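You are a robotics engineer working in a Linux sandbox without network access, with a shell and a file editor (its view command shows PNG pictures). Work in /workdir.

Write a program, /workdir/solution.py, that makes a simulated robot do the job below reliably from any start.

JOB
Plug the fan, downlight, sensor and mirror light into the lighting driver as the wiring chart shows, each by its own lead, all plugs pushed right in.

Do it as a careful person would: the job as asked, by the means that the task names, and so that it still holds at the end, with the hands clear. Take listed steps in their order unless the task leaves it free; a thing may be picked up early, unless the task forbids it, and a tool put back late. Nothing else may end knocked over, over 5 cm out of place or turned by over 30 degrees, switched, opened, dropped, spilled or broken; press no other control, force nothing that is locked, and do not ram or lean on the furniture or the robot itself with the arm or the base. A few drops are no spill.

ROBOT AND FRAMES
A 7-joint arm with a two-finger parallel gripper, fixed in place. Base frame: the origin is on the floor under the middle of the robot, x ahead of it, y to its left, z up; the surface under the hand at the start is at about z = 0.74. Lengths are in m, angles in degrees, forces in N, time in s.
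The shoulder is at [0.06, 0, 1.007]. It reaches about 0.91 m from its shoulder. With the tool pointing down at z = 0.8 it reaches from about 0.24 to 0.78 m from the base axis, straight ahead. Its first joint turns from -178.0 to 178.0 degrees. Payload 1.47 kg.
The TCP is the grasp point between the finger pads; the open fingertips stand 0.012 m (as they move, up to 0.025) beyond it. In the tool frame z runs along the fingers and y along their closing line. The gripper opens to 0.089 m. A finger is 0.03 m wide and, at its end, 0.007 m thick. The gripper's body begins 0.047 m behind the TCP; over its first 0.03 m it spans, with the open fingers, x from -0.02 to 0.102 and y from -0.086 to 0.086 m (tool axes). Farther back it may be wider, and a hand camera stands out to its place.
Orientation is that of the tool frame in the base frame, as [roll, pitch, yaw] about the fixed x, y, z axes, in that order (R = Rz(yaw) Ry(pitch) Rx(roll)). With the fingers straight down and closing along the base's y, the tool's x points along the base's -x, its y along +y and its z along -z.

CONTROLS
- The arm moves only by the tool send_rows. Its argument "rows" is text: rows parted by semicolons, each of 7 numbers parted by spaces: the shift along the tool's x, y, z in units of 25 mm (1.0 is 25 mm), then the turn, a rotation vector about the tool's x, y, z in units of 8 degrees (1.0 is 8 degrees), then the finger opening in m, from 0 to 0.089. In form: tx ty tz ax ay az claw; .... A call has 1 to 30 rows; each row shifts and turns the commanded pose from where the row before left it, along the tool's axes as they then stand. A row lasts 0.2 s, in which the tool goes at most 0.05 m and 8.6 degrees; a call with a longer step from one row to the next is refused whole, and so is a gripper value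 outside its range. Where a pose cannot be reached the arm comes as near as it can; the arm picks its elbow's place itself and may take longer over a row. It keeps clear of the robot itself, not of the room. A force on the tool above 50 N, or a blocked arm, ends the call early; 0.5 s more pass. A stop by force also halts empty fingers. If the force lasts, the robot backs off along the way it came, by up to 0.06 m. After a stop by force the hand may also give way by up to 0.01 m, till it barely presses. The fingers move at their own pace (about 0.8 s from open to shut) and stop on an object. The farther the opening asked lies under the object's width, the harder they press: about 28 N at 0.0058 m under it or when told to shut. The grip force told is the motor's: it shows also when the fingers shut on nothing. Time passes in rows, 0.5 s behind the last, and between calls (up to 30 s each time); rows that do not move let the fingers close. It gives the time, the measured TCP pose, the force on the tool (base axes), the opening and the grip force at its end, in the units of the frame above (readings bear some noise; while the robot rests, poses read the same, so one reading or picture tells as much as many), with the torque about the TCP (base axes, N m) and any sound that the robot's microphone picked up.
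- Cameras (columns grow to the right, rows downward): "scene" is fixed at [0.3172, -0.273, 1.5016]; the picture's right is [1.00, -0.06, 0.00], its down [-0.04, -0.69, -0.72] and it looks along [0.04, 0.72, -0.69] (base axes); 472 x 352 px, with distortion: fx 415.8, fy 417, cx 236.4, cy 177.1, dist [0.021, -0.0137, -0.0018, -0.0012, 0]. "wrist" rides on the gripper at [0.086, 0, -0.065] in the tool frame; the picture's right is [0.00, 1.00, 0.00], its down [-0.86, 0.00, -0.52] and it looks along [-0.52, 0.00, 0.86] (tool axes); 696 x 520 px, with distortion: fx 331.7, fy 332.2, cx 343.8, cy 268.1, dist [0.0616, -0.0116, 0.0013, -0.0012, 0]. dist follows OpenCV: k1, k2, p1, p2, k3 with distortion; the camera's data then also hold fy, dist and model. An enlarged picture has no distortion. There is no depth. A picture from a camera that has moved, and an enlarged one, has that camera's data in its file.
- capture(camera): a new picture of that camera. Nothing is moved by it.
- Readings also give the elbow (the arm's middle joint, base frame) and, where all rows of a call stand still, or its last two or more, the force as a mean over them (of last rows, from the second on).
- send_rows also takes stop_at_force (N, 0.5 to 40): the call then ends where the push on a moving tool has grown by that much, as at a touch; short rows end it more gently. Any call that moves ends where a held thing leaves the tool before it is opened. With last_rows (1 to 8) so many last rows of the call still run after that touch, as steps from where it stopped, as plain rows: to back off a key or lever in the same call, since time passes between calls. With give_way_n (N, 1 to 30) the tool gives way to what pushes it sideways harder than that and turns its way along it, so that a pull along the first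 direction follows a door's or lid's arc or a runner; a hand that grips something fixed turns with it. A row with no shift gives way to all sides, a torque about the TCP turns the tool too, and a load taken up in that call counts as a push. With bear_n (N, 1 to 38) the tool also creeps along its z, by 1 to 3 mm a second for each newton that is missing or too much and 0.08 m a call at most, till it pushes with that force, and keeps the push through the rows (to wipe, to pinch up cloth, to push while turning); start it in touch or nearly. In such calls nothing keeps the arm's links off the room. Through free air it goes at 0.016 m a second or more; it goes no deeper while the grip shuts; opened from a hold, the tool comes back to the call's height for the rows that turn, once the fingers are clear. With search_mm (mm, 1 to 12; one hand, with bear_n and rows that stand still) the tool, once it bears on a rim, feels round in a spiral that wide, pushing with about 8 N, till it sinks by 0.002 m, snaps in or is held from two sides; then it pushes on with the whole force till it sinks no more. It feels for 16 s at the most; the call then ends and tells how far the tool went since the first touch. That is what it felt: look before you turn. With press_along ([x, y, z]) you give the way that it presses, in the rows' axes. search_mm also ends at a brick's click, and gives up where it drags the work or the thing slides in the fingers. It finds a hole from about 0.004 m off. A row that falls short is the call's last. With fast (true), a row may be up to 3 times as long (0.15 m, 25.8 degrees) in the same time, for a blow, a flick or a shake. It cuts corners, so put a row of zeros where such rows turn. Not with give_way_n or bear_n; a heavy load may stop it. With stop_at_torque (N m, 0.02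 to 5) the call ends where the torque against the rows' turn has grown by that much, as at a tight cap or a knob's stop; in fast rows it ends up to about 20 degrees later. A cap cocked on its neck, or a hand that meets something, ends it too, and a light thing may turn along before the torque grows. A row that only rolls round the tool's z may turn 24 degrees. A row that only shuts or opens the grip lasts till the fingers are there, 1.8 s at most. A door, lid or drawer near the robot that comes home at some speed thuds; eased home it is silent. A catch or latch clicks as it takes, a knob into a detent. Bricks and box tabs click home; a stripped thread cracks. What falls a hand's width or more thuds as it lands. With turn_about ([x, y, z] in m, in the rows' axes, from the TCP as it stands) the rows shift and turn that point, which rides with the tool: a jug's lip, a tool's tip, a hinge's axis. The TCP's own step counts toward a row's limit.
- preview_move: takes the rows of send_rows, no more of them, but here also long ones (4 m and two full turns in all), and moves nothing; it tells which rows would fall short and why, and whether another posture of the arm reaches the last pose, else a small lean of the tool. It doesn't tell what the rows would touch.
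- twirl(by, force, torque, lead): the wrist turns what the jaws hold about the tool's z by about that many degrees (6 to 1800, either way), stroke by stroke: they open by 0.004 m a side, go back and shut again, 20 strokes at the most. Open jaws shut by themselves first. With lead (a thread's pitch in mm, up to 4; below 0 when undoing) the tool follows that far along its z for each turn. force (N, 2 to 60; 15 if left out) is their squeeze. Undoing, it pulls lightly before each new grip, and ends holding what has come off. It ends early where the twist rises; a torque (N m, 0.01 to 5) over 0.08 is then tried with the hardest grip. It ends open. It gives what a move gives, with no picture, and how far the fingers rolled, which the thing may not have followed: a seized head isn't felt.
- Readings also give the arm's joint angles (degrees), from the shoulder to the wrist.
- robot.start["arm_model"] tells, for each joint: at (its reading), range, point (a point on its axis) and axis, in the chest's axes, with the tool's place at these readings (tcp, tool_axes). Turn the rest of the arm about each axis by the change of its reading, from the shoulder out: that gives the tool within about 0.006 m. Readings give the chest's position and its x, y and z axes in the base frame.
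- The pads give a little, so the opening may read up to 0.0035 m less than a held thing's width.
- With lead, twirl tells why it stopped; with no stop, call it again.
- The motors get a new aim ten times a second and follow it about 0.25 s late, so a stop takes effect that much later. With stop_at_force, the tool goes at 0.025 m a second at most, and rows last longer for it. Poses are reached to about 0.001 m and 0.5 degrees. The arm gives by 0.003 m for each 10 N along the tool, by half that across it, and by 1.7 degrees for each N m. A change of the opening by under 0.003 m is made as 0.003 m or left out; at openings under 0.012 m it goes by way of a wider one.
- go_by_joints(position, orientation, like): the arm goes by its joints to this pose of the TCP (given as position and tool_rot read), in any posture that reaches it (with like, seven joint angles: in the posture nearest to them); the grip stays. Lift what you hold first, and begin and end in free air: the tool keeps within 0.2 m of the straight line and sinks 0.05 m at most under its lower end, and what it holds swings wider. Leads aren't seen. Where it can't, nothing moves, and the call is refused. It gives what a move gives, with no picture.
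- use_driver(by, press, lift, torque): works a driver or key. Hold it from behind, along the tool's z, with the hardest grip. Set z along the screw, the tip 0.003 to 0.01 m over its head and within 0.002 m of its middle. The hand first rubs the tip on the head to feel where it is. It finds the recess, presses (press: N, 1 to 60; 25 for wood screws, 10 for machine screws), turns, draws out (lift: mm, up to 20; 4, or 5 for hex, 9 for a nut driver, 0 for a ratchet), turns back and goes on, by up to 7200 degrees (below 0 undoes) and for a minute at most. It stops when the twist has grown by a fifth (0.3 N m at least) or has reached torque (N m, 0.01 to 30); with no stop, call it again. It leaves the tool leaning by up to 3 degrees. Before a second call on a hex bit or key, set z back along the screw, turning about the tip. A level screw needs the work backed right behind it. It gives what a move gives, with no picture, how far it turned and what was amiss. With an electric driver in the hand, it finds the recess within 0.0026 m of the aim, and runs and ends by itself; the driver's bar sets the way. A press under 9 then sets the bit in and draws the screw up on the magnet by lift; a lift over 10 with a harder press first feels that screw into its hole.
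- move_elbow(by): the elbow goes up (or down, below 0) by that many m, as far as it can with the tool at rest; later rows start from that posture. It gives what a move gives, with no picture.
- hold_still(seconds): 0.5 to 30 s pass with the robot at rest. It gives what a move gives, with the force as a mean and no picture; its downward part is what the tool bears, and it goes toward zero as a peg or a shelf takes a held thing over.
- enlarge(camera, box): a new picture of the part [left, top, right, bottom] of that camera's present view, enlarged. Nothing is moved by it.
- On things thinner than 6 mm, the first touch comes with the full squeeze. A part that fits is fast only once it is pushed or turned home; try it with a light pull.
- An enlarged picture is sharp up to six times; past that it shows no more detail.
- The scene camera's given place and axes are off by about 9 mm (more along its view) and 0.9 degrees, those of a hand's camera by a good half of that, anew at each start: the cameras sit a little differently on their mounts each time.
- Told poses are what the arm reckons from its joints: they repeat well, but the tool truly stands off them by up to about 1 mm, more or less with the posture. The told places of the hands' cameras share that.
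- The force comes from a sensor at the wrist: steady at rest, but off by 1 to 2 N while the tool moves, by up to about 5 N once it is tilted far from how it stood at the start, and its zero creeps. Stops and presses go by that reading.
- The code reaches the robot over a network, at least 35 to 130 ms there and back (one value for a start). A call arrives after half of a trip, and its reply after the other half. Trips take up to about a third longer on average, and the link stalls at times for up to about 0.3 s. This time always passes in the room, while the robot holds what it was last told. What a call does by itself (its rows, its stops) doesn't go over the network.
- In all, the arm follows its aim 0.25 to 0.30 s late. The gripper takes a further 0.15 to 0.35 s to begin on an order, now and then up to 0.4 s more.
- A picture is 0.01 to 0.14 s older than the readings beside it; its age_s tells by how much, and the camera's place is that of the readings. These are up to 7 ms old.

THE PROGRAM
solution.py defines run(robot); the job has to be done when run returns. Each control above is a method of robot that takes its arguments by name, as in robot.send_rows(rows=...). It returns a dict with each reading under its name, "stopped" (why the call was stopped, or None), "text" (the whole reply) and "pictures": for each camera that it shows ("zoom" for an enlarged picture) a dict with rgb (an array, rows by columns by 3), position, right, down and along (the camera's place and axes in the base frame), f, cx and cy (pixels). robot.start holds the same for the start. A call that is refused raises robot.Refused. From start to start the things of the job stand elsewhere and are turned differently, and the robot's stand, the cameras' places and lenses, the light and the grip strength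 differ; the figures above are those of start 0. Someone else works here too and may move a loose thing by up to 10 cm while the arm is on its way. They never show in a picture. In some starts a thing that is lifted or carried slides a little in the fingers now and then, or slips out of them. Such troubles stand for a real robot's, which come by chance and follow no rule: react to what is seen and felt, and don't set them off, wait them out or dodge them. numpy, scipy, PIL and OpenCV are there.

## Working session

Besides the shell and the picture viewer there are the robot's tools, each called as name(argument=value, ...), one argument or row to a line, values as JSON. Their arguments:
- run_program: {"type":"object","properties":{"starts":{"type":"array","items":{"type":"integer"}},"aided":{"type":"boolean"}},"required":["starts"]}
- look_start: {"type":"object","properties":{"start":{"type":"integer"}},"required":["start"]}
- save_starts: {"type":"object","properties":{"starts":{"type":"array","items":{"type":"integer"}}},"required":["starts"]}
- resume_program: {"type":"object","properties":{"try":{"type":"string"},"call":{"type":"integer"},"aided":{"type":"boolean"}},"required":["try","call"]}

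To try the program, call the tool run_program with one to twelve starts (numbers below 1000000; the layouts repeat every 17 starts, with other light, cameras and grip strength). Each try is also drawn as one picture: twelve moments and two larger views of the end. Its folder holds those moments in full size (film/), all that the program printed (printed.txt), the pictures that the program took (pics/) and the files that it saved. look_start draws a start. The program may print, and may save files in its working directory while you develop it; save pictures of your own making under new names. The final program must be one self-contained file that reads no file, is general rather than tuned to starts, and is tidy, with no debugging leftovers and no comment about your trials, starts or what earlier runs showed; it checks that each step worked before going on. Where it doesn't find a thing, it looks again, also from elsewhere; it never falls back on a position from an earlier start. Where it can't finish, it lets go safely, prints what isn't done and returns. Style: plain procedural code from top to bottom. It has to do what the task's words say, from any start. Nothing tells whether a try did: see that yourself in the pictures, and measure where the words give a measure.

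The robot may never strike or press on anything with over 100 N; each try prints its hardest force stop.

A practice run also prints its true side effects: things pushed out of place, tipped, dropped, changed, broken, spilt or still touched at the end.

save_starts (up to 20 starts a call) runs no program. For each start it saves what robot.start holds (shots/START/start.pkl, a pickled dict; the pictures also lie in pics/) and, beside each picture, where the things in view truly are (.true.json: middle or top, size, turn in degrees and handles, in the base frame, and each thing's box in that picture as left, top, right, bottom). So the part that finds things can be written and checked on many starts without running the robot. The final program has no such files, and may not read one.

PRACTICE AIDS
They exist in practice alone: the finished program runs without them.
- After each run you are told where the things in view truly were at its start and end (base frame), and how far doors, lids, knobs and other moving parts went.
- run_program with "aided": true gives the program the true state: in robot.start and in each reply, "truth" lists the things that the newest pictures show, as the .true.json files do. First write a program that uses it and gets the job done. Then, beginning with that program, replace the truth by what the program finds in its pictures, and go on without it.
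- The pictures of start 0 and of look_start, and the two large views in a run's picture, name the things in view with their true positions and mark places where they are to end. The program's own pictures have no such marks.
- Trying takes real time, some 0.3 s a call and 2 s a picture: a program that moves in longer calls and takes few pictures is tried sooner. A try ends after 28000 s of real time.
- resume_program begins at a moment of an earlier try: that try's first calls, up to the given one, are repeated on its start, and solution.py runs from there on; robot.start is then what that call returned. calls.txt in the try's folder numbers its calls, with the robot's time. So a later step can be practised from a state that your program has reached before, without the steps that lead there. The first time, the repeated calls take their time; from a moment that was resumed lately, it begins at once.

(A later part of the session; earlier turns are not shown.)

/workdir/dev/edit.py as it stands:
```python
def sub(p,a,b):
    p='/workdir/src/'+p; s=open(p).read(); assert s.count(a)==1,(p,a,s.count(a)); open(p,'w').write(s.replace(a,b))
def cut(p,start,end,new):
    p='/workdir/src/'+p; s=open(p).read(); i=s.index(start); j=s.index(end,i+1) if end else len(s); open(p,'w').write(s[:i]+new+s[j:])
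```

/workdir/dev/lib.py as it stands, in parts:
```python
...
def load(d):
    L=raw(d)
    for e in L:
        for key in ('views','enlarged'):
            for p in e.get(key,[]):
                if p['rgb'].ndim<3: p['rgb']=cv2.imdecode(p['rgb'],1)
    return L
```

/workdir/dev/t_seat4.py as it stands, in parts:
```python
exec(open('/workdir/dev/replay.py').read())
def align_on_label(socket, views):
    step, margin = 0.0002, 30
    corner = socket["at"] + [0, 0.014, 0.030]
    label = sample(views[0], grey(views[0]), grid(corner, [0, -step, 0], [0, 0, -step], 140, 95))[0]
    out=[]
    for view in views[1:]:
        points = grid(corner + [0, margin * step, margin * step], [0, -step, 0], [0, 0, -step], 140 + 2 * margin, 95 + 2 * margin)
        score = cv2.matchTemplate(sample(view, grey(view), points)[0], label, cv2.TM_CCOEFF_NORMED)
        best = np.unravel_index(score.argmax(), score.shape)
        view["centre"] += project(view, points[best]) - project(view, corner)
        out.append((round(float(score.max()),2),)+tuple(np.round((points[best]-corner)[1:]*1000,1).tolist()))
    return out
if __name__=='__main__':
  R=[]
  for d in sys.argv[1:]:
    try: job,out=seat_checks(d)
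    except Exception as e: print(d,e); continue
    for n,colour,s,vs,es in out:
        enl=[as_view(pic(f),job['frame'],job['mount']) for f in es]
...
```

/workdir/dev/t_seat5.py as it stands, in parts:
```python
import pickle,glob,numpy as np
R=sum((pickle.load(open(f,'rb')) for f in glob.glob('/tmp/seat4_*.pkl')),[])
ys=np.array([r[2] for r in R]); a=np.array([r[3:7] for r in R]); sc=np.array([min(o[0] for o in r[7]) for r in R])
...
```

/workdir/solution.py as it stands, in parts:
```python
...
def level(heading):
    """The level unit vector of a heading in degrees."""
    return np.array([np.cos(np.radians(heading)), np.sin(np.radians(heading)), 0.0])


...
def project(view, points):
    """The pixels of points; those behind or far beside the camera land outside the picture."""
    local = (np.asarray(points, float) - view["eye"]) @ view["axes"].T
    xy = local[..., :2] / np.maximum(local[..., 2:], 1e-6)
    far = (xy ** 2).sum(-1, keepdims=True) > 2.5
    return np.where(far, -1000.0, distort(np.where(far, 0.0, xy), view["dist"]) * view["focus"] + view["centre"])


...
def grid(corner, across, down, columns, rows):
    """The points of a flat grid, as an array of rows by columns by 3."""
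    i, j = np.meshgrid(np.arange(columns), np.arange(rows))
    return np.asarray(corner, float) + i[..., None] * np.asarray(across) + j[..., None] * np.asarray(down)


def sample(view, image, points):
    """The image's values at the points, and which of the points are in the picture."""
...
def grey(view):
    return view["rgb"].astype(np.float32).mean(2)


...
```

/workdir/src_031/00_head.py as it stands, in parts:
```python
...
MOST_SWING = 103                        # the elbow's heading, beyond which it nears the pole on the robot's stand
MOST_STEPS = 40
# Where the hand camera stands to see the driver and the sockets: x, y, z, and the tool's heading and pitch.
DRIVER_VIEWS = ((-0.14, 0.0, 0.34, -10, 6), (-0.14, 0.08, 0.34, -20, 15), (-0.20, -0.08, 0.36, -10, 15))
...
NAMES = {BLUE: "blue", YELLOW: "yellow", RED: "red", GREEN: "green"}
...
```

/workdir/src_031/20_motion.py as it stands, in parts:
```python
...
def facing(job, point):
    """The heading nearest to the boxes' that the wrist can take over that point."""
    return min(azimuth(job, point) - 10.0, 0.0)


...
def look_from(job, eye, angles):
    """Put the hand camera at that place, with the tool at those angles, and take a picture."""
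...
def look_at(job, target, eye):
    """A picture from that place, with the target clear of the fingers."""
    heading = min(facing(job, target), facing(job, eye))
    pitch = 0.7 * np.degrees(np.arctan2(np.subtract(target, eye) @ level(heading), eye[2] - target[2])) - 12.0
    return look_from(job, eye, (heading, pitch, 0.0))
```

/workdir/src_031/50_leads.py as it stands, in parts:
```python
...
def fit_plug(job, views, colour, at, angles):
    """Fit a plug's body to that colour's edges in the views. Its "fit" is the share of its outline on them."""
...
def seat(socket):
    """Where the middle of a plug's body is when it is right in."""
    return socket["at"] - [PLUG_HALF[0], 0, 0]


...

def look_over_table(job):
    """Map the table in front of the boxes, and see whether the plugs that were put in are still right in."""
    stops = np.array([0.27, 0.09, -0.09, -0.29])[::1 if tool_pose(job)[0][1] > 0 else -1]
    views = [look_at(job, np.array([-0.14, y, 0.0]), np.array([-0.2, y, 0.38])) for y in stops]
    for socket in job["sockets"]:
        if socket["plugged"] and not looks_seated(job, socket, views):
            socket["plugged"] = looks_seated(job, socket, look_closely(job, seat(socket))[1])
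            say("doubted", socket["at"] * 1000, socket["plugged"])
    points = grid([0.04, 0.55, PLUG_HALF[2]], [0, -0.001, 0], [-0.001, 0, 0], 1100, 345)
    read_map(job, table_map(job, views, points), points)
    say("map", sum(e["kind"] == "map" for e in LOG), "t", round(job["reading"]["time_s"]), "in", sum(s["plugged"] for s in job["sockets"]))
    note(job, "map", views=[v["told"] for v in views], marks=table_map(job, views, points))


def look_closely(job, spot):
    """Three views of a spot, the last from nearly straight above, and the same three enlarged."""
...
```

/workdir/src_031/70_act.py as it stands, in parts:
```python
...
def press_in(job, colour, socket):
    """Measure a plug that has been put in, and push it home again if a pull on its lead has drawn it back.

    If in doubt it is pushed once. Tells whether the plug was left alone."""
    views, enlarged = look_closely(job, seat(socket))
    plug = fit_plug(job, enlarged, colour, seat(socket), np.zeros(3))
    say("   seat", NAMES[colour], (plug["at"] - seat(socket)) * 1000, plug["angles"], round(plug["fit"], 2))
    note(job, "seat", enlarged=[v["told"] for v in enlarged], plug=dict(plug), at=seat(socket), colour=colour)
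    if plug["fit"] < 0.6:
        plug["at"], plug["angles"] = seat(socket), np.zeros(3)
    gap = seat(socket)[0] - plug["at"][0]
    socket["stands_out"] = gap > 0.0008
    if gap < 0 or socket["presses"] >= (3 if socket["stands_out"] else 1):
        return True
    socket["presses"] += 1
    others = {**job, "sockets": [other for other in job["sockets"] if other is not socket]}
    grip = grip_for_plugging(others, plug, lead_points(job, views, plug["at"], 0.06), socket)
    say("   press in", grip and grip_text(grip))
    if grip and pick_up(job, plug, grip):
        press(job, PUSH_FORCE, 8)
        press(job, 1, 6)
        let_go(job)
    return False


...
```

View /workdir/view/a.png

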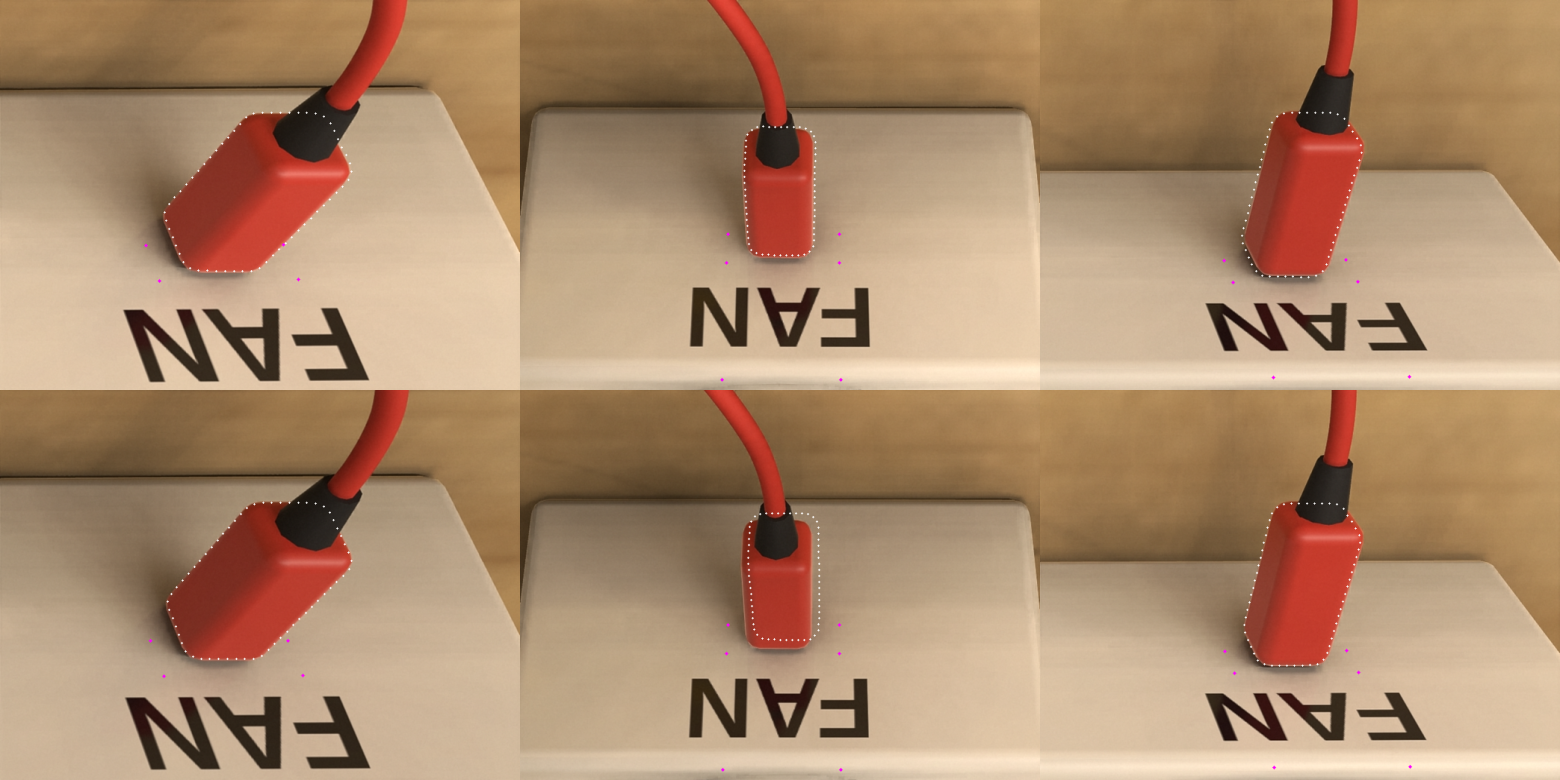

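```bash
cd /workdir && python3 - <<'E'
import pickle,glob,numpy as np
R=sum((pickle.load(open(f,'rb')) for f in glob.glob('/tmp/seat4_*.pkl')),[])
for d,y in (('025_start212',180),('025_start208',-23),('031_start419',69),('031_start425',69),('031_start425',23)):
    print(d,y,[(r[1],round(float(r[5]),2),r[8].round().tolist()) for r in R if d in r[0] and abs(r[2]-y)<5])
exec(open('dev/edit.py').read())
sub('20_motion.py','''    heading = min(facing(job, target), facing(job, eye))
    pitch = 0.7 * np.degrees(np.arctan2(np.subtract(target, eye) @ level(heading), eye[2] - target[2])) - 12.0
    return look_from(job, eye, (heading, pitch, 0.0))
''','''    heading = min(facing(job, target), facing(job, eye))
    ahead, aside = (np.degrees(np.arctan2((target - eye) @ level(way), eye[2] - target[2]))
                    for way in (heading, heading + 90))
    return look_from(job, eye, (heading, 0.7 * ahead - 12.0, aside - np.clip(aside, -35.0, 35.0)))
''')
sub('20_motion.py','''with the target clear of the fingers."""''','''with the target clear of the fingers and of the picture's sides."""''')
sub('50_leads.py','''def look_over_table(job):''','''def align_on_label(socket, views):
    """Shift the views till they agree on the lettering over the socket, which takes out the arm's own error.

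    Tells whether the lettering was found in all of them."""
    step, margin, columns, rows = 0.0002, 30, 140, 95
    corner, across, down = socket["at"] + [0, 0.014, 0.030], np.array([0, -step, 0]), np.array([0, 0, -step])
    label = sample(views[0], grey(views[0]), grid(corner, across, down, columns, rows))[0]
    points = grid(corner - margin * (across + down), across, down, columns + 2 * margin, rows + 2 * margin)
    for view in views[1:]:
        score = cv2.matchTemplate(sample(view, grey(view), points)[0], label, cv2.TM_CCOEFF_NORMED)
        if score.max() < 0.7:
            return False
        view["centre"] += project(view, points[np.unravel_index(score.argmax(), score.shape)]) - project(view, corner)
        say("      label", round(float(score.max()), 2))
    return True


def look_over_table(job):''')
cut('70_act.py','''    views, enlarged = look_closely(job, seat(socket))
    plug = fit_plug''','''    socket["presses"] += 1''','''    views, enlarged = look_closely(job, socket["at"] + [-0.008, 0, 0.008])
    aligned = align_on_label(socket, enlarged)
    plug = fit_plug(job, enlarged, colour, seat(socket), np.zeros(3))
    say("   seat", NAMES[colour], (plug["at"] - seat(socket)) * 1000, plug["angles"], round(plug["fit"], 2), aligned)
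    sure = aligned and plug["fit"] > 0.6
    if plug["fit"] <= 0.6:
        plug["at"], plug["angles"] = seat(socket), np.zeros(3)
    socket["stands_out"] = seat(socket)[0] - plug["at"][0] > (MOST_GAP if sure else 2 * MOST_GAP)
    if socket["presses"] >= (3 if socket["stands_out"] else 0 if sure else 1):
        return True
''')
sub('00_head.py','''MOST_STEPS = 40
''','''MOST_GAP = 0.0007                       # between a plug that is right in and its socket
MOST_STEPS = 40
''')
E
python3 dev/final.py; sed -n '/^def press_in/,/^def shift_plug/p' solution.py; grep -n "look_at(" solution.py
```

```text
025_start212 180 [(722, -2.41, [-1.0, -1.0, 15.0]), (815, 0.06, [-1.0, 2.0, -0.0])]
025_start208 -23 [(740, -1.43, [-2.0, -0.0, 3.0]), (834, -0.11, [-2.0, 1.0, 2.0])]
031_start419 69 [(641, -1.11, [-0.0, 2.0, 2.0]), (734, -0.21, [-0.0, 3.0, 1.0])]
031_start425 69 [(615, 0.03, [-0.0, 1.0, 1.0]), (721, -0.12, [-0.0, 2.0, -0.0]), (814, -0.1, [-1.0, 2.0, 0.0]), (907, -0.06, [-0.0, 2.0, 1.0]), (1029, -0.27, [-1.0, 3.0, 1.0]), (1123, -0.33, [-1.0, 4.0, -0.0])]
031_start425 23 [(593, -0.14, [-0.0, 2.0, 1.0]), (712, -0.1, [-0.0, 2.0, -0.0]), (793, -0.22, [-0.0, 2.0, 1.0]), (886, -0.4, [-1.0, 5.0, -0.0]), (1020, -0.49, [-1.0, 4.0, 1.0]), (1114, -0.51, [-1.0, 5.0, 0.0])]
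unused globals {'run'}
1427 lines; 0 over 120
def press_in(job, colour, socket):
    """Measure a plug that has been put in, and push it home again if a pull on its lead has drawn it back.

    If in doubt it is pushed once. Tells whether the plug was left alone."""
    views, enlarged = look_closely(job, socket["at"] + [-0.008, 0, 0.008])
    aligned = align_on_label(socket, enlarged)
    plug = fit_plug(job, enlarged, colour, seat(socket), np.zeros(3))
    sure = aligned and plug["fit"] > 0.6
    if plug["fit"] <= 0.6:
        plug["at"], plug["angles"] = seat(socket), np.zeros(3)
    socket["stands_out"] = seat(socket)[0] - plug["at"][0] > (MOST_GAP if sure else 2 * MOST_GAP)
    if socket["presses"] >= (3 if socket["stands_out"] else 0 if sure else 1):
        return True
    socket["presses"] += 1
    others = {**job, "sockets": [other for other in job["sockets"] if other is not socket]}
    grip = grip_for_plugging(others, plug, lead_points(job, views, plug["at"], 0.06), socket)
    if grip and pick_up(job, plug, grip):
        press(job, PUSH_FORCE, 8)
        press(job, 1, 6)
        let_go(job)
    return False


def shift_plug(job, sighting):
333:def look_at(job, target, eye):
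583:            view = look_at(job, socket["at"] + [0, 0, 0.035], socket["at"] + [-0.15, y / 3, 0.14])
734:    views = [look_at(job, np.array([-0.14, y, 0.0]), np.array([-0.2, y, 0.38])) for y in stops]
749:        views.append(look_at(job, spot, np.array(eye)))
1421:            look_at(job, np.zeros(3), np.array([-0.22, 0.0, 0.42]))         # ends with the hand well clear
```

```bash
cd /workdir && python3 dev/final.py && wc -l solution.py && ls && ls src
```

```text
unused globals {'run'}
1427 lines; 0 over 120
1426 solution.py
__pycache__
dev
pics
runs
shots
solution.py
src
src_014
src_016
src_018
src_020
src_023
src_025
src_031
start0
view
00_head.py
10_camera.py
15_colour.py
20_motion.py
30_driver.py
31_sockets.py
40_chart.py
50_leads.py
60_grasp.py
70_act.py
80_plan.py
90_run.py
```

```bash
cd /workdir && sed -n 1,480p solution.py
```

```text
"""Wire four fittings to the lighting driver, each by the lead that the wiring chart names.

The robot measures the sockets and reads the chart. Then, over and over, it maps the table and does one thing for one
lead: it plugs in one of its plugs, or lays the lead or a plug out where it can be gripped. Last it checks each plug.

Most of the work is done in the row's frame: its origin is on the table under the middle of the driver's front,
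x points into the sockets, y to the left along the row of boxes, and z up. A plug is held from above with its pin
along the tool's -x, so that the hand camera looks over it at the socket. Lengths are in m, angles in degrees.
"""
import itertools

import cv2
import numpy as np
from scipy import ndimage
from scipy.optimize import least_squares, linear_sum_assignment
from scipy.sparse.csgraph import dijkstra, minimum_spanning_tree
from scipy.spatial import cKDTree
from scipy.spatial.transform import Rotation

# The robot.
BASE_FRAME = (np.zeros(3), np.eye(3))
SHOULDER = np.array([0.06, 0.0, 1.007])
FINGERS_DOWN = np.diag([-1.0, 1.0, -1.0])
FINGERTIP = 0.025                       # beyond the TCP, with the fingers nearly shut
FINGER_WIDTH, FINGER_END = 0.030, 0.007
AJAR = 0.024                            # the opening that passes over a plug
# The hand as blocks, each from some height over the fingertips on: that height, its least and greatest tool x,
# and how far it stands out beyond a finger's pad.
HAND = ((0.0, -0.015, 0.015, 0.007), (0.016, -0.015, 0.015, 0.014), (0.043, -0.017, 0.017, 0.021),
        (0.051, -0.019, 0.019, 0.027), (0.057, -0.020, 0.020, 0.033), (0.062, -0.020, 0.020, 0.043),
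        (0.066, -0.020, 0.020, 0.051), (0.071, -0.022, 0.103, 0.040), (0.095, -0.040, 0.103, 0.051))

# The bench and the parts.
TABLE_Z = 0.74
TABLE_FRONT, TABLE_END = -0.264, 0.60   # x of the front edge and y of either end, in the row's frame
BOX_HEIGHT = 0.070
DRIVER_TOP, DRIVER_LABEL = (0.095, 0.185), (0.041, 0.100)
SOCKET_HEIGHT, SOCKET_RADIUS = 0.036, 0.0036
PLUG_HALF = np.array([0.015, 0.007, 0.007])
PLUG_ROUNDING = 0.003
PIN_LENGTH = 0.010
CABLE_WIDTH = 0.004
LEAD_LENGTH = 0.535                     # between the middles of its plugs

# How the robot works.
CARRY_HEIGHT, TRAVEL_HEIGHT, SWING_HEIGHT = 0.10, 0.15, 0.25
TOUCH_FORCE, SNAG_FORCE, PUSH_FORCE = 4, 6, 24
MOST_STRAIN = 55                        # degrees of the wrist's turn that the elbow may have to make up for
MOST_SWING = 103                        # the elbow's heading, beyond which it nears the pole on the robot's stand
MOST_GAP = 0.0007                       # between a plug that is right in and its socket
MOST_STEPS = 40
# Where the hand camera stands to see the driver and the sockets: x, y, z, and the tool's heading and pitch.
DRIVER_VIEWS = ((-0.14, 0.0, 0.34, -10, 6), (-0.14, 0.08, 0.34, -20, 15), (-0.20, -0.08, 0.36, -10, 15))
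SOCKET_VIEWS = ((-0.09, 0.36, 0.19, -55, 0), (-0.16, 0.28, 0.15, 10, 25), (-0.14, 0.22, 0.18, 30, 5),
                (-0.16, 0.12, 0.15, 0, 25), (-0.16, -0.02, 0.15, -10, 25), (-0.09, 0.0, 0.19, -65, 0),
                (-0.16, -0.15, 0.15, -20, 25), (-0.16, -0.28, 0.15, -25, 25), (-0.10, -0.22, 0.19, -70, 0))

# What a pixel shows. A lead's hue is log(red / green) and log(blue / green), less those of the table.
BLUE, YELLOW, RED, GREEN, DARK, BARE, HIDDEN, WANTED = range(8)
NAMES = {BLUE: "blue", YELLOW: "yellow", RED: "red", GREEN: "green"}
HUES = {BLUE: (-0.63, 0.85), YELLOW: (0.03, -0.92), RED: (0.87, 0.14), GREEN: (-0.85, -0.17)}
DIMMEST = {BLUE: 0.30, YELLOW: 0.55, RED: 0.42, GREEN: 0.27}        # anything dimmer is its glow or its reflection


# ---------------------------------------------------------------- camera geometry

def unit(v):
    v = np.asarray(v, float)
    return v / np.maximum(np.linalg.norm(v, axis=-1, keepdims=True), 1e-12)


def level(heading):
    """The level unit vector of a heading in degrees."""
    return np.array([np.cos(np.radians(heading)), np.sin(np.radians(heading)), 0.0])


def bearing(v):
    return float(np.degrees(np.arctan2(v[1], v[0])))


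def wrap(angle):
    return (angle + 180.0) % 360.0 - 180.0


def as_view(picture, frame, mount):
    """A picture with its camera put into the given frame and corrected by the mount's error."""
    origin, basis = frame
    axes = np.array([picture["right"], picture["down"], picture["along"]], float)
    left, _, right = np.linalg.svd(axes)
    axes = left @ right @ basis
    eye = (np.asarray(picture["position"], float) - origin) @ basis + mount[:3] @ axes
    return {"told": picture, "rgb": np.asarray(picture["rgb"])[..., :3], "eye": eye,
            "axes": Rotation.from_rotvec(mount[3:]).as_matrix() @ axes,
            "focus": np.array([picture["f"], picture.get("fy", picture["f"])], float),
            "centre": np.array([picture["cx"], picture["cy"]], float),
            "dist": np.asarray(picture.get("dist", np.zeros(5)), float)}


def distort(xy, dist):
    k1, k2, p1, p2, k3 = dist
    x, y = xy[..., 0], xy[..., 1]
    r2 = x * x + y * y
    gain = 1 + r2 * (k1 + r2 * (k2 + r2 * k3))
    return np.stack([x * gain + 2 * p1 * x * y + p2 * (r2 + 2 * x * x),
                     y * gain + 2 * p2 * x * y + p1 * (r2 + 2 * y * y)], -1)


def project(view, points):
    """The pixels of points; those behind or far beside the camera land outside the picture."""
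    local = (np.asarray(points, float) - view["eye"]) @ view["axes"].T
    xy = local[..., :2] / np.maximum(local[..., 2:], 1e-6)
    far = (xy ** 2).sum(-1, keepdims=True) > 2.5
    return np.where(far, -1000.0, distort(np.where(far, 0.0, xy), view["dist"]) * view["focus"] + view["centre"])


def rays(view, pixels):
    seen = (np.asarray(pixels, float) - view["centre"]) / view["focus"]
    xy = seen
    for _ in range(8):
        xy = xy + seen - distort(xy, view["dist"])
    return unit(np.concatenate([xy, np.ones_like(xy[..., :1])], -1) @ view["axes"])


def on_plane(view, pixels, axis, value):
    """Where the pixels' rays meet the plane on which the given coordinate has the given value."""
    ray = rays(view, pixels)
    return view["eye"] + ray * ((value - view["eye"][axis]) / ray[..., axis])[..., None]


def grid(corner, across, down, columns, rows):
    """The points of a flat grid, as an array of rows by columns by 3."""
    i, j = np.meshgrid(np.arange(columns), np.arange(rows))
    return np.asarray(corner, float) + i[..., None] * np.asarray(across) + j[..., None] * np.asarray(down)


def sample(view, image, points):
    """The image's values at the points, and which of the points are in the picture."""
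    uv = project(view, points).astype(np.float32)
    height, width = image.shape[:2]
    inside = (uv[..., 0] >= 0) & (uv[..., 1] >= 0) & (uv[..., 0] <= width - 1) & (uv[..., 1] <= height - 1)
    if image.ndim == 3:
        return cv2.remap(image, uv[..., 0], uv[..., 1], cv2.INTER_LINEAR), inside
    return ndimage.map_coordinates(image, [uv[..., 1], uv[..., 0]], np.float32, order=1), inside


def grey(view):
    return view["rgb"].astype(np.float32).mean(2)


def disc(diameter):
    size = max(1, int(round(diameter))) | 1
    return cv2.getStructuringElement(cv2.MORPH_ELLIPSE, (size, size))


def chroma(rgb):
    """log(red / green) and log(blue / green): the same in light and shade."""
    smooth = cv2.GaussianBlur(rgb.astype(np.float32), (0, 0), 0.8) + 4
    return np.log(smooth[..., [0, 2]] / smooth[..., 1:2])


def colours_in(job, view):
    """The picture with each pixel marked as a lead's colour, as DARK, or as BARE."""
    if "colours" not in view:
        tint = chroma(view["rgb"]) - job["table_colour"]
        brightness = cv2.GaussianBlur(view["rgb"].max(2).astype(np.float32), (0, 0), 0.8)
        brightness /= np.percentile(brightness, 70)
        marks = np.where(brightness < 0.33, DARK, BARE).astype(np.uint8)
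        for colour, hue in HUES.items():
            hue = np.array(hue, np.float32) / np.dot(hue, hue)
            toward, aside = tint @ hue, np.abs(tint[..., 0] * hue[1] - tint[..., 1] * hue[0])
            palest = np.where((brightness > 1.15) & (colour == YELLOW), 0.38, 0.5)
            strong = (toward > palest) & (aside < 0.45 * toward) & (brightness > DIMMEST[colour])
            gloss = (toward > 0.25) & (aside < toward) & (brightness > 0.9) & ndimage.binary_fill_holes(strong)
            marks[strong | gloss] = colour
        view["colours"] = marks
    return view["colours"]


def colours_at(job, view, points, marks=None):
    """The marks of the points in the hand camera's picture; HIDDEN outside it and behind the fingers."""
    marks = colours_in(job, view) if marks is None else marks
    uv = np.rint(project(view, points)).astype(int)
    inside = ((uv >= 0) & (uv < marks.shape[::-1])).all(-1)
    local = (points - view["eye"]) @ view["axes"].T
    across, down = local[..., 0] / local[..., 2], local[..., 1] / local[..., 2]
    seen = inside & ((down < 0.085) | (np.abs(across) > 0.14 + 0.72 * down))
    return np.where(seen, marks[uv[..., 1] * seen, uv[..., 0] * seen], HIDDEN).astype(np.uint8)


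# ---------------------------------------------------------------- moving and looking

def tool_axes(heading, pitch=0.0, roll=0.0):
    """The tool's axes: its -x has that heading, pitch swings the fingers ahead, roll swings them to the left."""
    return Rotation.from_euler("ZXY", [heading, roll, -pitch], degrees=True).as_matrix() @ FINGERS_DOWN


def tool_angles(axes, near):
    """The heading, pitch and roll of the tool's axes, with the heading within half a turn of the given one."""
    heading, roll, pitch = Rotation.from_matrix(axes @ FINGERS_DOWN).as_euler("ZXY", degrees=True)
    return np.array([near + wrap(heading - near), -pitch, roll])


def shoulder(job):
    origin, basis = job["frame"]
    return (SHOULDER - origin) @ basis


def azimuth(job, point):
    """The heading from the shoulder to a point."""
    return bearing(point - shoulder(job))


def tool_pose(job):
    """The TCP and the tool's heading, pitch and roll. The heading counts the wrist's whole turns."""
    origin, basis = job["frame"]
    reading = job["reading"]
    position = (np.array(reading["position"], float) - origin) @ basis
    axes = basis.T @ Rotation.from_euler("xyz", reading["tool_rot"], degrees=True).as_matrix()
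    return position, tool_angles(axes, azimuth(job, position) - 180.0 - reading["joint angles"][6])


def rows_between(job, start, end, step, turn_step):
    """The rows of a straight move from one position and set of angles to another."""
    shift, turn = np.subtract(end[0], start[0]), np.subtract(end[1], start[1])
    count = int(np.ceil(max(np.linalg.norm(shift) / step, np.abs(turn).sum() / turn_step, 1.0)))
    axes = [tool_axes(*(start[1] + turn * k / count)) for k in range(count + 1)]
    return [[*(shift / count @ a / 0.025), *(Rotation.from_matrix(a.T @ b).as_rotvec(degrees=True) / 8.0), job["claw"]]
            for a, b in zip(axes, axes[1:])]


def as_text(rows):
    return "; ".join(" ".join(f"{value:.5f}" for value in row) for row in rows)


def send(job, rows, **options):
    job["reading"] = job["robot"].send_rows(rows=as_text(rows), **options)
    job["heard"] += str(job["reading"].get("heard", ""))
    return job["reading"]


def move(job, position, angles=None, step=0.04, **options):
    """Go in a straight line to a position and to a heading, pitch and roll. Tells whether the tool got there."""
    start = tool_pose(job)
    angles = start[1] if angles is None else angles
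    rows = rows_between(job, start, (position, angles), step, 8.0)
    for first in range(0, len(rows), 30):
        reading = send(job, rows[first:first + 30], **options)
        if reading["stopped"] or "out of reach" in reading["text"]:
            break
    reached, reached_angles = tool_pose(job)
    return (not reading["stopped"] and np.linalg.norm(reached - position) < 0.004
            and np.abs(reached_angles - angles).max() < 3.0)


def facing(job, point):
    """The heading nearest to the boxes' that the wrist can take over that point."""
    return min(azimuth(job, point) - 10.0, 0.0)


def overhang(position, angles):
    """By how much, to the left, the hand or the wrist would stand out over an end of the table, where a wall may be."""
    ys = (position + np.array([[0, 0, 0], [0.08, 0, -0.08], [0, 0, -0.33]]) @ tool_axes(*angles).T)[:, 1]
    return max(ys.max() - TABLE_END + 0.06, 0.0) + min(ys.min() + TABLE_END - 0.06, 0.0)


def unwind(job, position):
    """If the elbow has swung aside or the wrist is wound up, go by the joints to a plain posture over that place."""
    origin, basis = job["frame"]
    x, y = np.clip(position[0], -0.16, -0.12), np.clip(position[1], -0.25, 0.25)
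    position = np.array([x, y, max(position[2], SWING_HEIGHT)])
    (start, angles), joints, heading = tool_pose(job), job["reading"]["joint angles"], facing(job, position)
    if abs(joints[0] - bearing(job["reading"]["position"] - SHOULDER)) < 45 and abs(angles[0] - heading) < 120:
        return
    move(job, [start[0], start[1], max(start[2], SWING_HEIGHT)])
    move(job, [min(start[0], -0.12), np.clip(start[1], -0.3, 0.3), max(start[2], SWING_HEIGHT)])
    place = origin + basis @ position
    like = [bearing(place - SHOULDER), 20, 0, 100, 0, 60, azimuth(job, position) - 180 - heading]
    orientation = Rotation.from_matrix(basis @ tool_axes(heading)).as_euler("xyz", degrees=True)
    if tool_pose(job)[0][2] > SWING_HEIGHT - 0.04:
        try:
            job["reading"] = job["robot"].go_by_joints(position=place.tolist(), orientation=orientation.tolist(),
                                                       like=like)
        except job["robot"].Refused as refusal:
            print("The arm keeps its posture:", refusal)


def within_reach(job, poses):
    """Whether the arm could go through these poses from where it stands."""
    if any(overhang(*pose) for pose in poses):
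        return False
    poses = [tool_pose(job)] + list(poses)
    rows = [row for a, b in zip(poses, poses[1:]) for row in rows_between(job, a, b, 0.25, 45.0)]
    try:
        return "short" not in job["robot"].preview_move(rows=as_text(rows))["text"]
    except job["robot"].Refused:
        return False


def set_claw(job, opening):
    """Open or shut the fingers; gives the width that they came to."""
    job["claw"] = opening
    return send(job, [[0, 0, 0, 0, 0, 0, opening]])["grip_width"]


def look(job, camera="wrist", box=None):
    if box is None:
        picture = job["robot"].capture(camera=camera)["pictures"][camera]
    else:
        picture = job["robot"].enlarge(camera=camera, box=[int(v) for v in box])["pictures"]["zoom"]
    return as_view(picture, job["frame"], job["mount"] if camera == "wrist" else np.zeros(6))


def look_from(job, eye, angles):
    """Put the hand camera at that place, with the tool at those angles, and take a picture."""
    position = np.asarray(eye, float) - tool_axes(*angles) @ job["eye"]
    position[1] -= overhang(position, angles)
    unwind(job, position)
    if not move(job, position, angles):
        unwind(job, position)
        move(job, position, angles)
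    return look(job)


def close_up(job, view, target, size):
    """The part of the hand camera's view that shows that much around the target, enlarged."""
    height, width = view["rgb"].shape[:2]
    half = np.array([width / height, 1.0]) * view["focus"][0] * size / 2 / np.linalg.norm(target - view["eye"])
    half = np.minimum(half, [width / 2, height / 2])
    middle = np.clip(project(view, target), half, [width, height] - half)
    return look(job, box=[*(middle - half), *(middle + half)])


def look_at(job, target, eye):
    """A picture from that place, with the target clear of the fingers and of the picture's sides."""
    heading = min(facing(job, target), facing(job, eye))
    ahead, aside = (np.degrees(np.arctan2((target - eye) @ level(way), eye[2] - target[2]))
                    for way in (heading, heading + 90))
    return look_from(job, eye, (heading, 0.7 * ahead - 12.0, aside - np.clip(aside, -35.0, 35.0)))


# ---------------------------------------------------------------- the driver, the fittings and their sockets

def row_frame(origin, heading):
    return np.asarray(origin, float), Rotation.from_euler("z", heading, degrees=True).as_matrix()


def driver_frame(picture):
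    """The row's frame, roughly, from the driver's black top with its white label; None if that isn't in view."""
    view, step = as_view(picture, BASE_FRAME, np.zeros(6)), 0.004
    points = grid([-0.9, -0.9, TABLE_Z + BOX_HEIGHT], [0, step, 0], [step, 0, 0], 450, 450)
    top, inside = sample(view, np.log(cv2.GaussianBlur(grey(view), (0, 0), 0.7) + 8), points)
    offsets = grid([-30 * step, -30 * step, 0], [0, step, 0], [step, 0, 0], 61, 61)
    best, frame = 0.86, None
    for heading in np.arange(0, 180, 2.5):
        deep, wide = np.abs(offsets @ level(heading)), np.abs(offsets @ level(heading + 90))
        lid = (deep < DRIVER_TOP[0] / 2 - step) & (wide < DRIVER_TOP[1] / 2 - step)
        label = (deep < DRIVER_LABEL[0] / 2) & (wide < DRIVER_LABEL[1] / 2)
        weight = (lid / lid.sum()).astype(np.float32)
        pattern = (weight * (label - label[lid].mean()) / label[lid].std()).astype(np.float32)
        variance = cv2.filter2D(top * top, -1, weight) - cv2.filter2D(top, -1, weight) ** 2
        score = cv2.filter2D(top, -1, pattern) / np.sqrt(np.maximum(variance, 0.04))
        score[cv2.filter2D(inside.astype(np.float32), -1, weight) < 0.999] = 0
        at = np.unravel_index(score.argmax(), score.shape)
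        if score[at] > best:
            ahead = heading if level(heading) @ (points[at] - SHOULDER) > 0 else heading - 180
            best = score[at]
            frame = row_frame(points[at] - level(ahead) * DRIVER_TOP[0] / 2 - [0, 0, BOX_HEIGHT], ahead)
    return frame


def confirm_driver(job, picture):
    """If the picture shows the driver, go and look at it from above.

    If it is really there, note the row's frame and the table's colour. Tells whether it was."""
    job["frame"] = driver_frame(picture) or BASE_FRAME
    if job["frame"] is BASE_FRAME:
        return False
    for x, y, z, heading, pitch in DRIVER_VIEWS:
        picture = look_from(job, (x, y, z), (heading, pitch, 0.0))["told"]
        frame = driver_frame(picture)
        if frame is not None:
            view = as_view(picture, frame, job["mount"])
            table = grid([-0.04, 0.25, 0], [0, -0.005, 0], [-0.005, 0, 0], 100, 30)
            tint, inside = sample(view, chroma(view["rgb"]), table)
            job["frame"], job["table_colour"] = frame, np.median(tint[inside], 0)
            return True
    job["frame"] = BASE_FRAME
    return False


def find_driver(job):
    """Find the driver in the first pictures, or else by looking round from above. Tells whether it was found."""
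    cameras = ("wrist", "scene")
    if any(confirm_driver(job, job["robot"].start["pictures"][camera]) for camera in cameras):
        return True
    for heading in (50, 85, 50, 15, -20, -55, -90):
        move(job, SHOULDER + level(heading) * 0.40 + [0, 0, 0.11], (heading - 10, 22, 0))
        if any(confirm_driver(job, look(job, camera)["told"]) for camera in cameras):
            return True
    return False


def peak_offset(before, at, after):
    return 0.5 * (before - after) / min(before - 2 * at + after, -1e-9)


def holes_in(view, left, right, reach):
    """The sockets seen on the row's front between two values of y, within reach of the sockets' height.

    Each comes as its pixel and whether it is a port of the driver (a bright ring) or a fitting's (a dark dot)."""
    step, margin = 0.0004, 16
    columns, rows = int((left - right) / step) + 2 * margin, int(2 * reach / step) + 2 * margin
    corner = np.array([0, left + margin * step, SOCKET_HEIGHT + reach + margin * step])
    front, inside = sample(view, grey(view), grid(corner, [0, -step, 0], [0, 0, -step], columns, rows))
    radius = np.hypot(*np.mgrid[-margin:margin + 1, -margin:margin + 1]) * step
    dot = cv2.GaussianBlur((radius > SOCKET_RADIUS).astype(np.float32), (0, 0), 1.2)
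    ring = np.exp(-0.5 * ((radius - SOCKET_RADIUS) / 0.0006) ** 2).astype(np.float32) + 0.3 * dot
    inner = np.s_[margin:-margin, margin:-margin]
    whole = ndimage.minimum_filter(inside, 2 * margin + 1)[inner]
    surround = cv2.blur(front, (2 * margin + 1, 2 * margin + 1))[inner]
    middle = cv2.blur(front, (7, 7))[inner]
    holes = []
    for is_port, pattern, least, palest in ((True, ring, 0.6, 1.1), (False, dot, 0.85, 0.5)):
        score = cv2.matchTemplate(front, pattern, cv2.TM_CCOEFF_NORMED)
        peaks = (score == ndimage.maximum_filter(score, 2 * margin)) & (score > least)
        peaks &= whole & (middle < palest * surround)
        for j, i in np.argwhere(peaks[1:-1, 1:-1]) + 1:
            across = i + margin + peak_offset(*score[j, i - 1:i + 2])
            down = j + margin + peak_offset(*score[j - 1:j + 2, i])
            holes.append((project(view, corner - [0, across * step, down * step]), is_port))
    return holes


def gather_holes(job, pictures, with_ports):
    """The sightings of sockets in the pictures, from left to right in one group for each socket."""
    sightings = []
    for picture in pictures:
        view = as_view(picture, job["frame"], job["mount"])
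        for pixel, is_port in holes_in(view, 0.5, -0.5, 0.02):
            if with_ports or not is_port:
                sightings.append({"picture": picture, "pixel": pixel, "is_port": is_port,
                                  "at": on_plane(view, pixel, 2, SOCKET_HEIGHT)})
    sightings.sort(key=lambda s: -s["at"][1])
    gaps = [k for k in range(1, len(sightings))
            if sightings[k - 1]["at"][1] - sightings[k]["at"][1] > (0.012 if with_ports else 0.04)]
    groups = [sightings[a:b] for a, b in zip([0] + gaps, gaps + [len(sightings)])]
    return [group for group in groups if len(group) >= 2]


def calibrate(job, groups):
    """Fit the camera's mount and the sockets' places to the sightings, and lay the row's frame through the sockets.

    Gives the median error in pixels."""
    def pixel_errors(x):
        return np.concatenate([project(as_view(s["picture"], job["frame"], x[:6]), place) - s["pixel"]
                               for group, place in zip(groups, x[6:].reshape(-1, 3)) for s in group])

    def errors(x):
        places = x[6:].reshape(-1, 3)
        off_line = places[:, 0] - np.polyval(np.polyfit(places[:, 1], places[:, 0], 1), places[:, 1])
        return np.concatenate([pixel_errors(x), x[:3] / 0.015, x[3:6] / 0.03, off_line / 0.001,
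                               (places[:, 2] - places[:, 2].mean()) / 0.001])

    guess = np.concatenate([job["mount"]] + [np.median([s["at"] for s in group], 0) for group in groups])
    x = least_squares(errors, guess, x_scale=0.001, loss="soft_l1").x
    error = float(np.median(np.abs(pixel_errors(x))))
    origin, basis = job["frame"]
    places = x[6:].reshape(-1, 3)
    ports = [place for place, group in zip(places, groups) if group[0]["is_port"]]
    slope, offset = np.polyfit(places[:, 1], places[:, 0], 1)
    middle = np.mean(ports, 0)[1] if len(ports) == 4 else 0.0
    new_origin = origin + basis @ [offset + slope * middle, middle, places[:, 2].mean() - SOCKET_HEIGHT]
    job["frame"] = row_frame(new_origin, bearing(basis @ [1.0, -slope, 0.0]))
    job["mount"] = x[:6]
    job["sockets"] = [{"at": (origin + basis @ place - new_origin) @ job["frame"][1], "is_port": group[0]["is_port"],
                       "pictures": [s["picture"] for s in group], "plugged": False, "stands_out": False, "presses": 0}
                      for place, group in zip(places, groups)]
    return error
```

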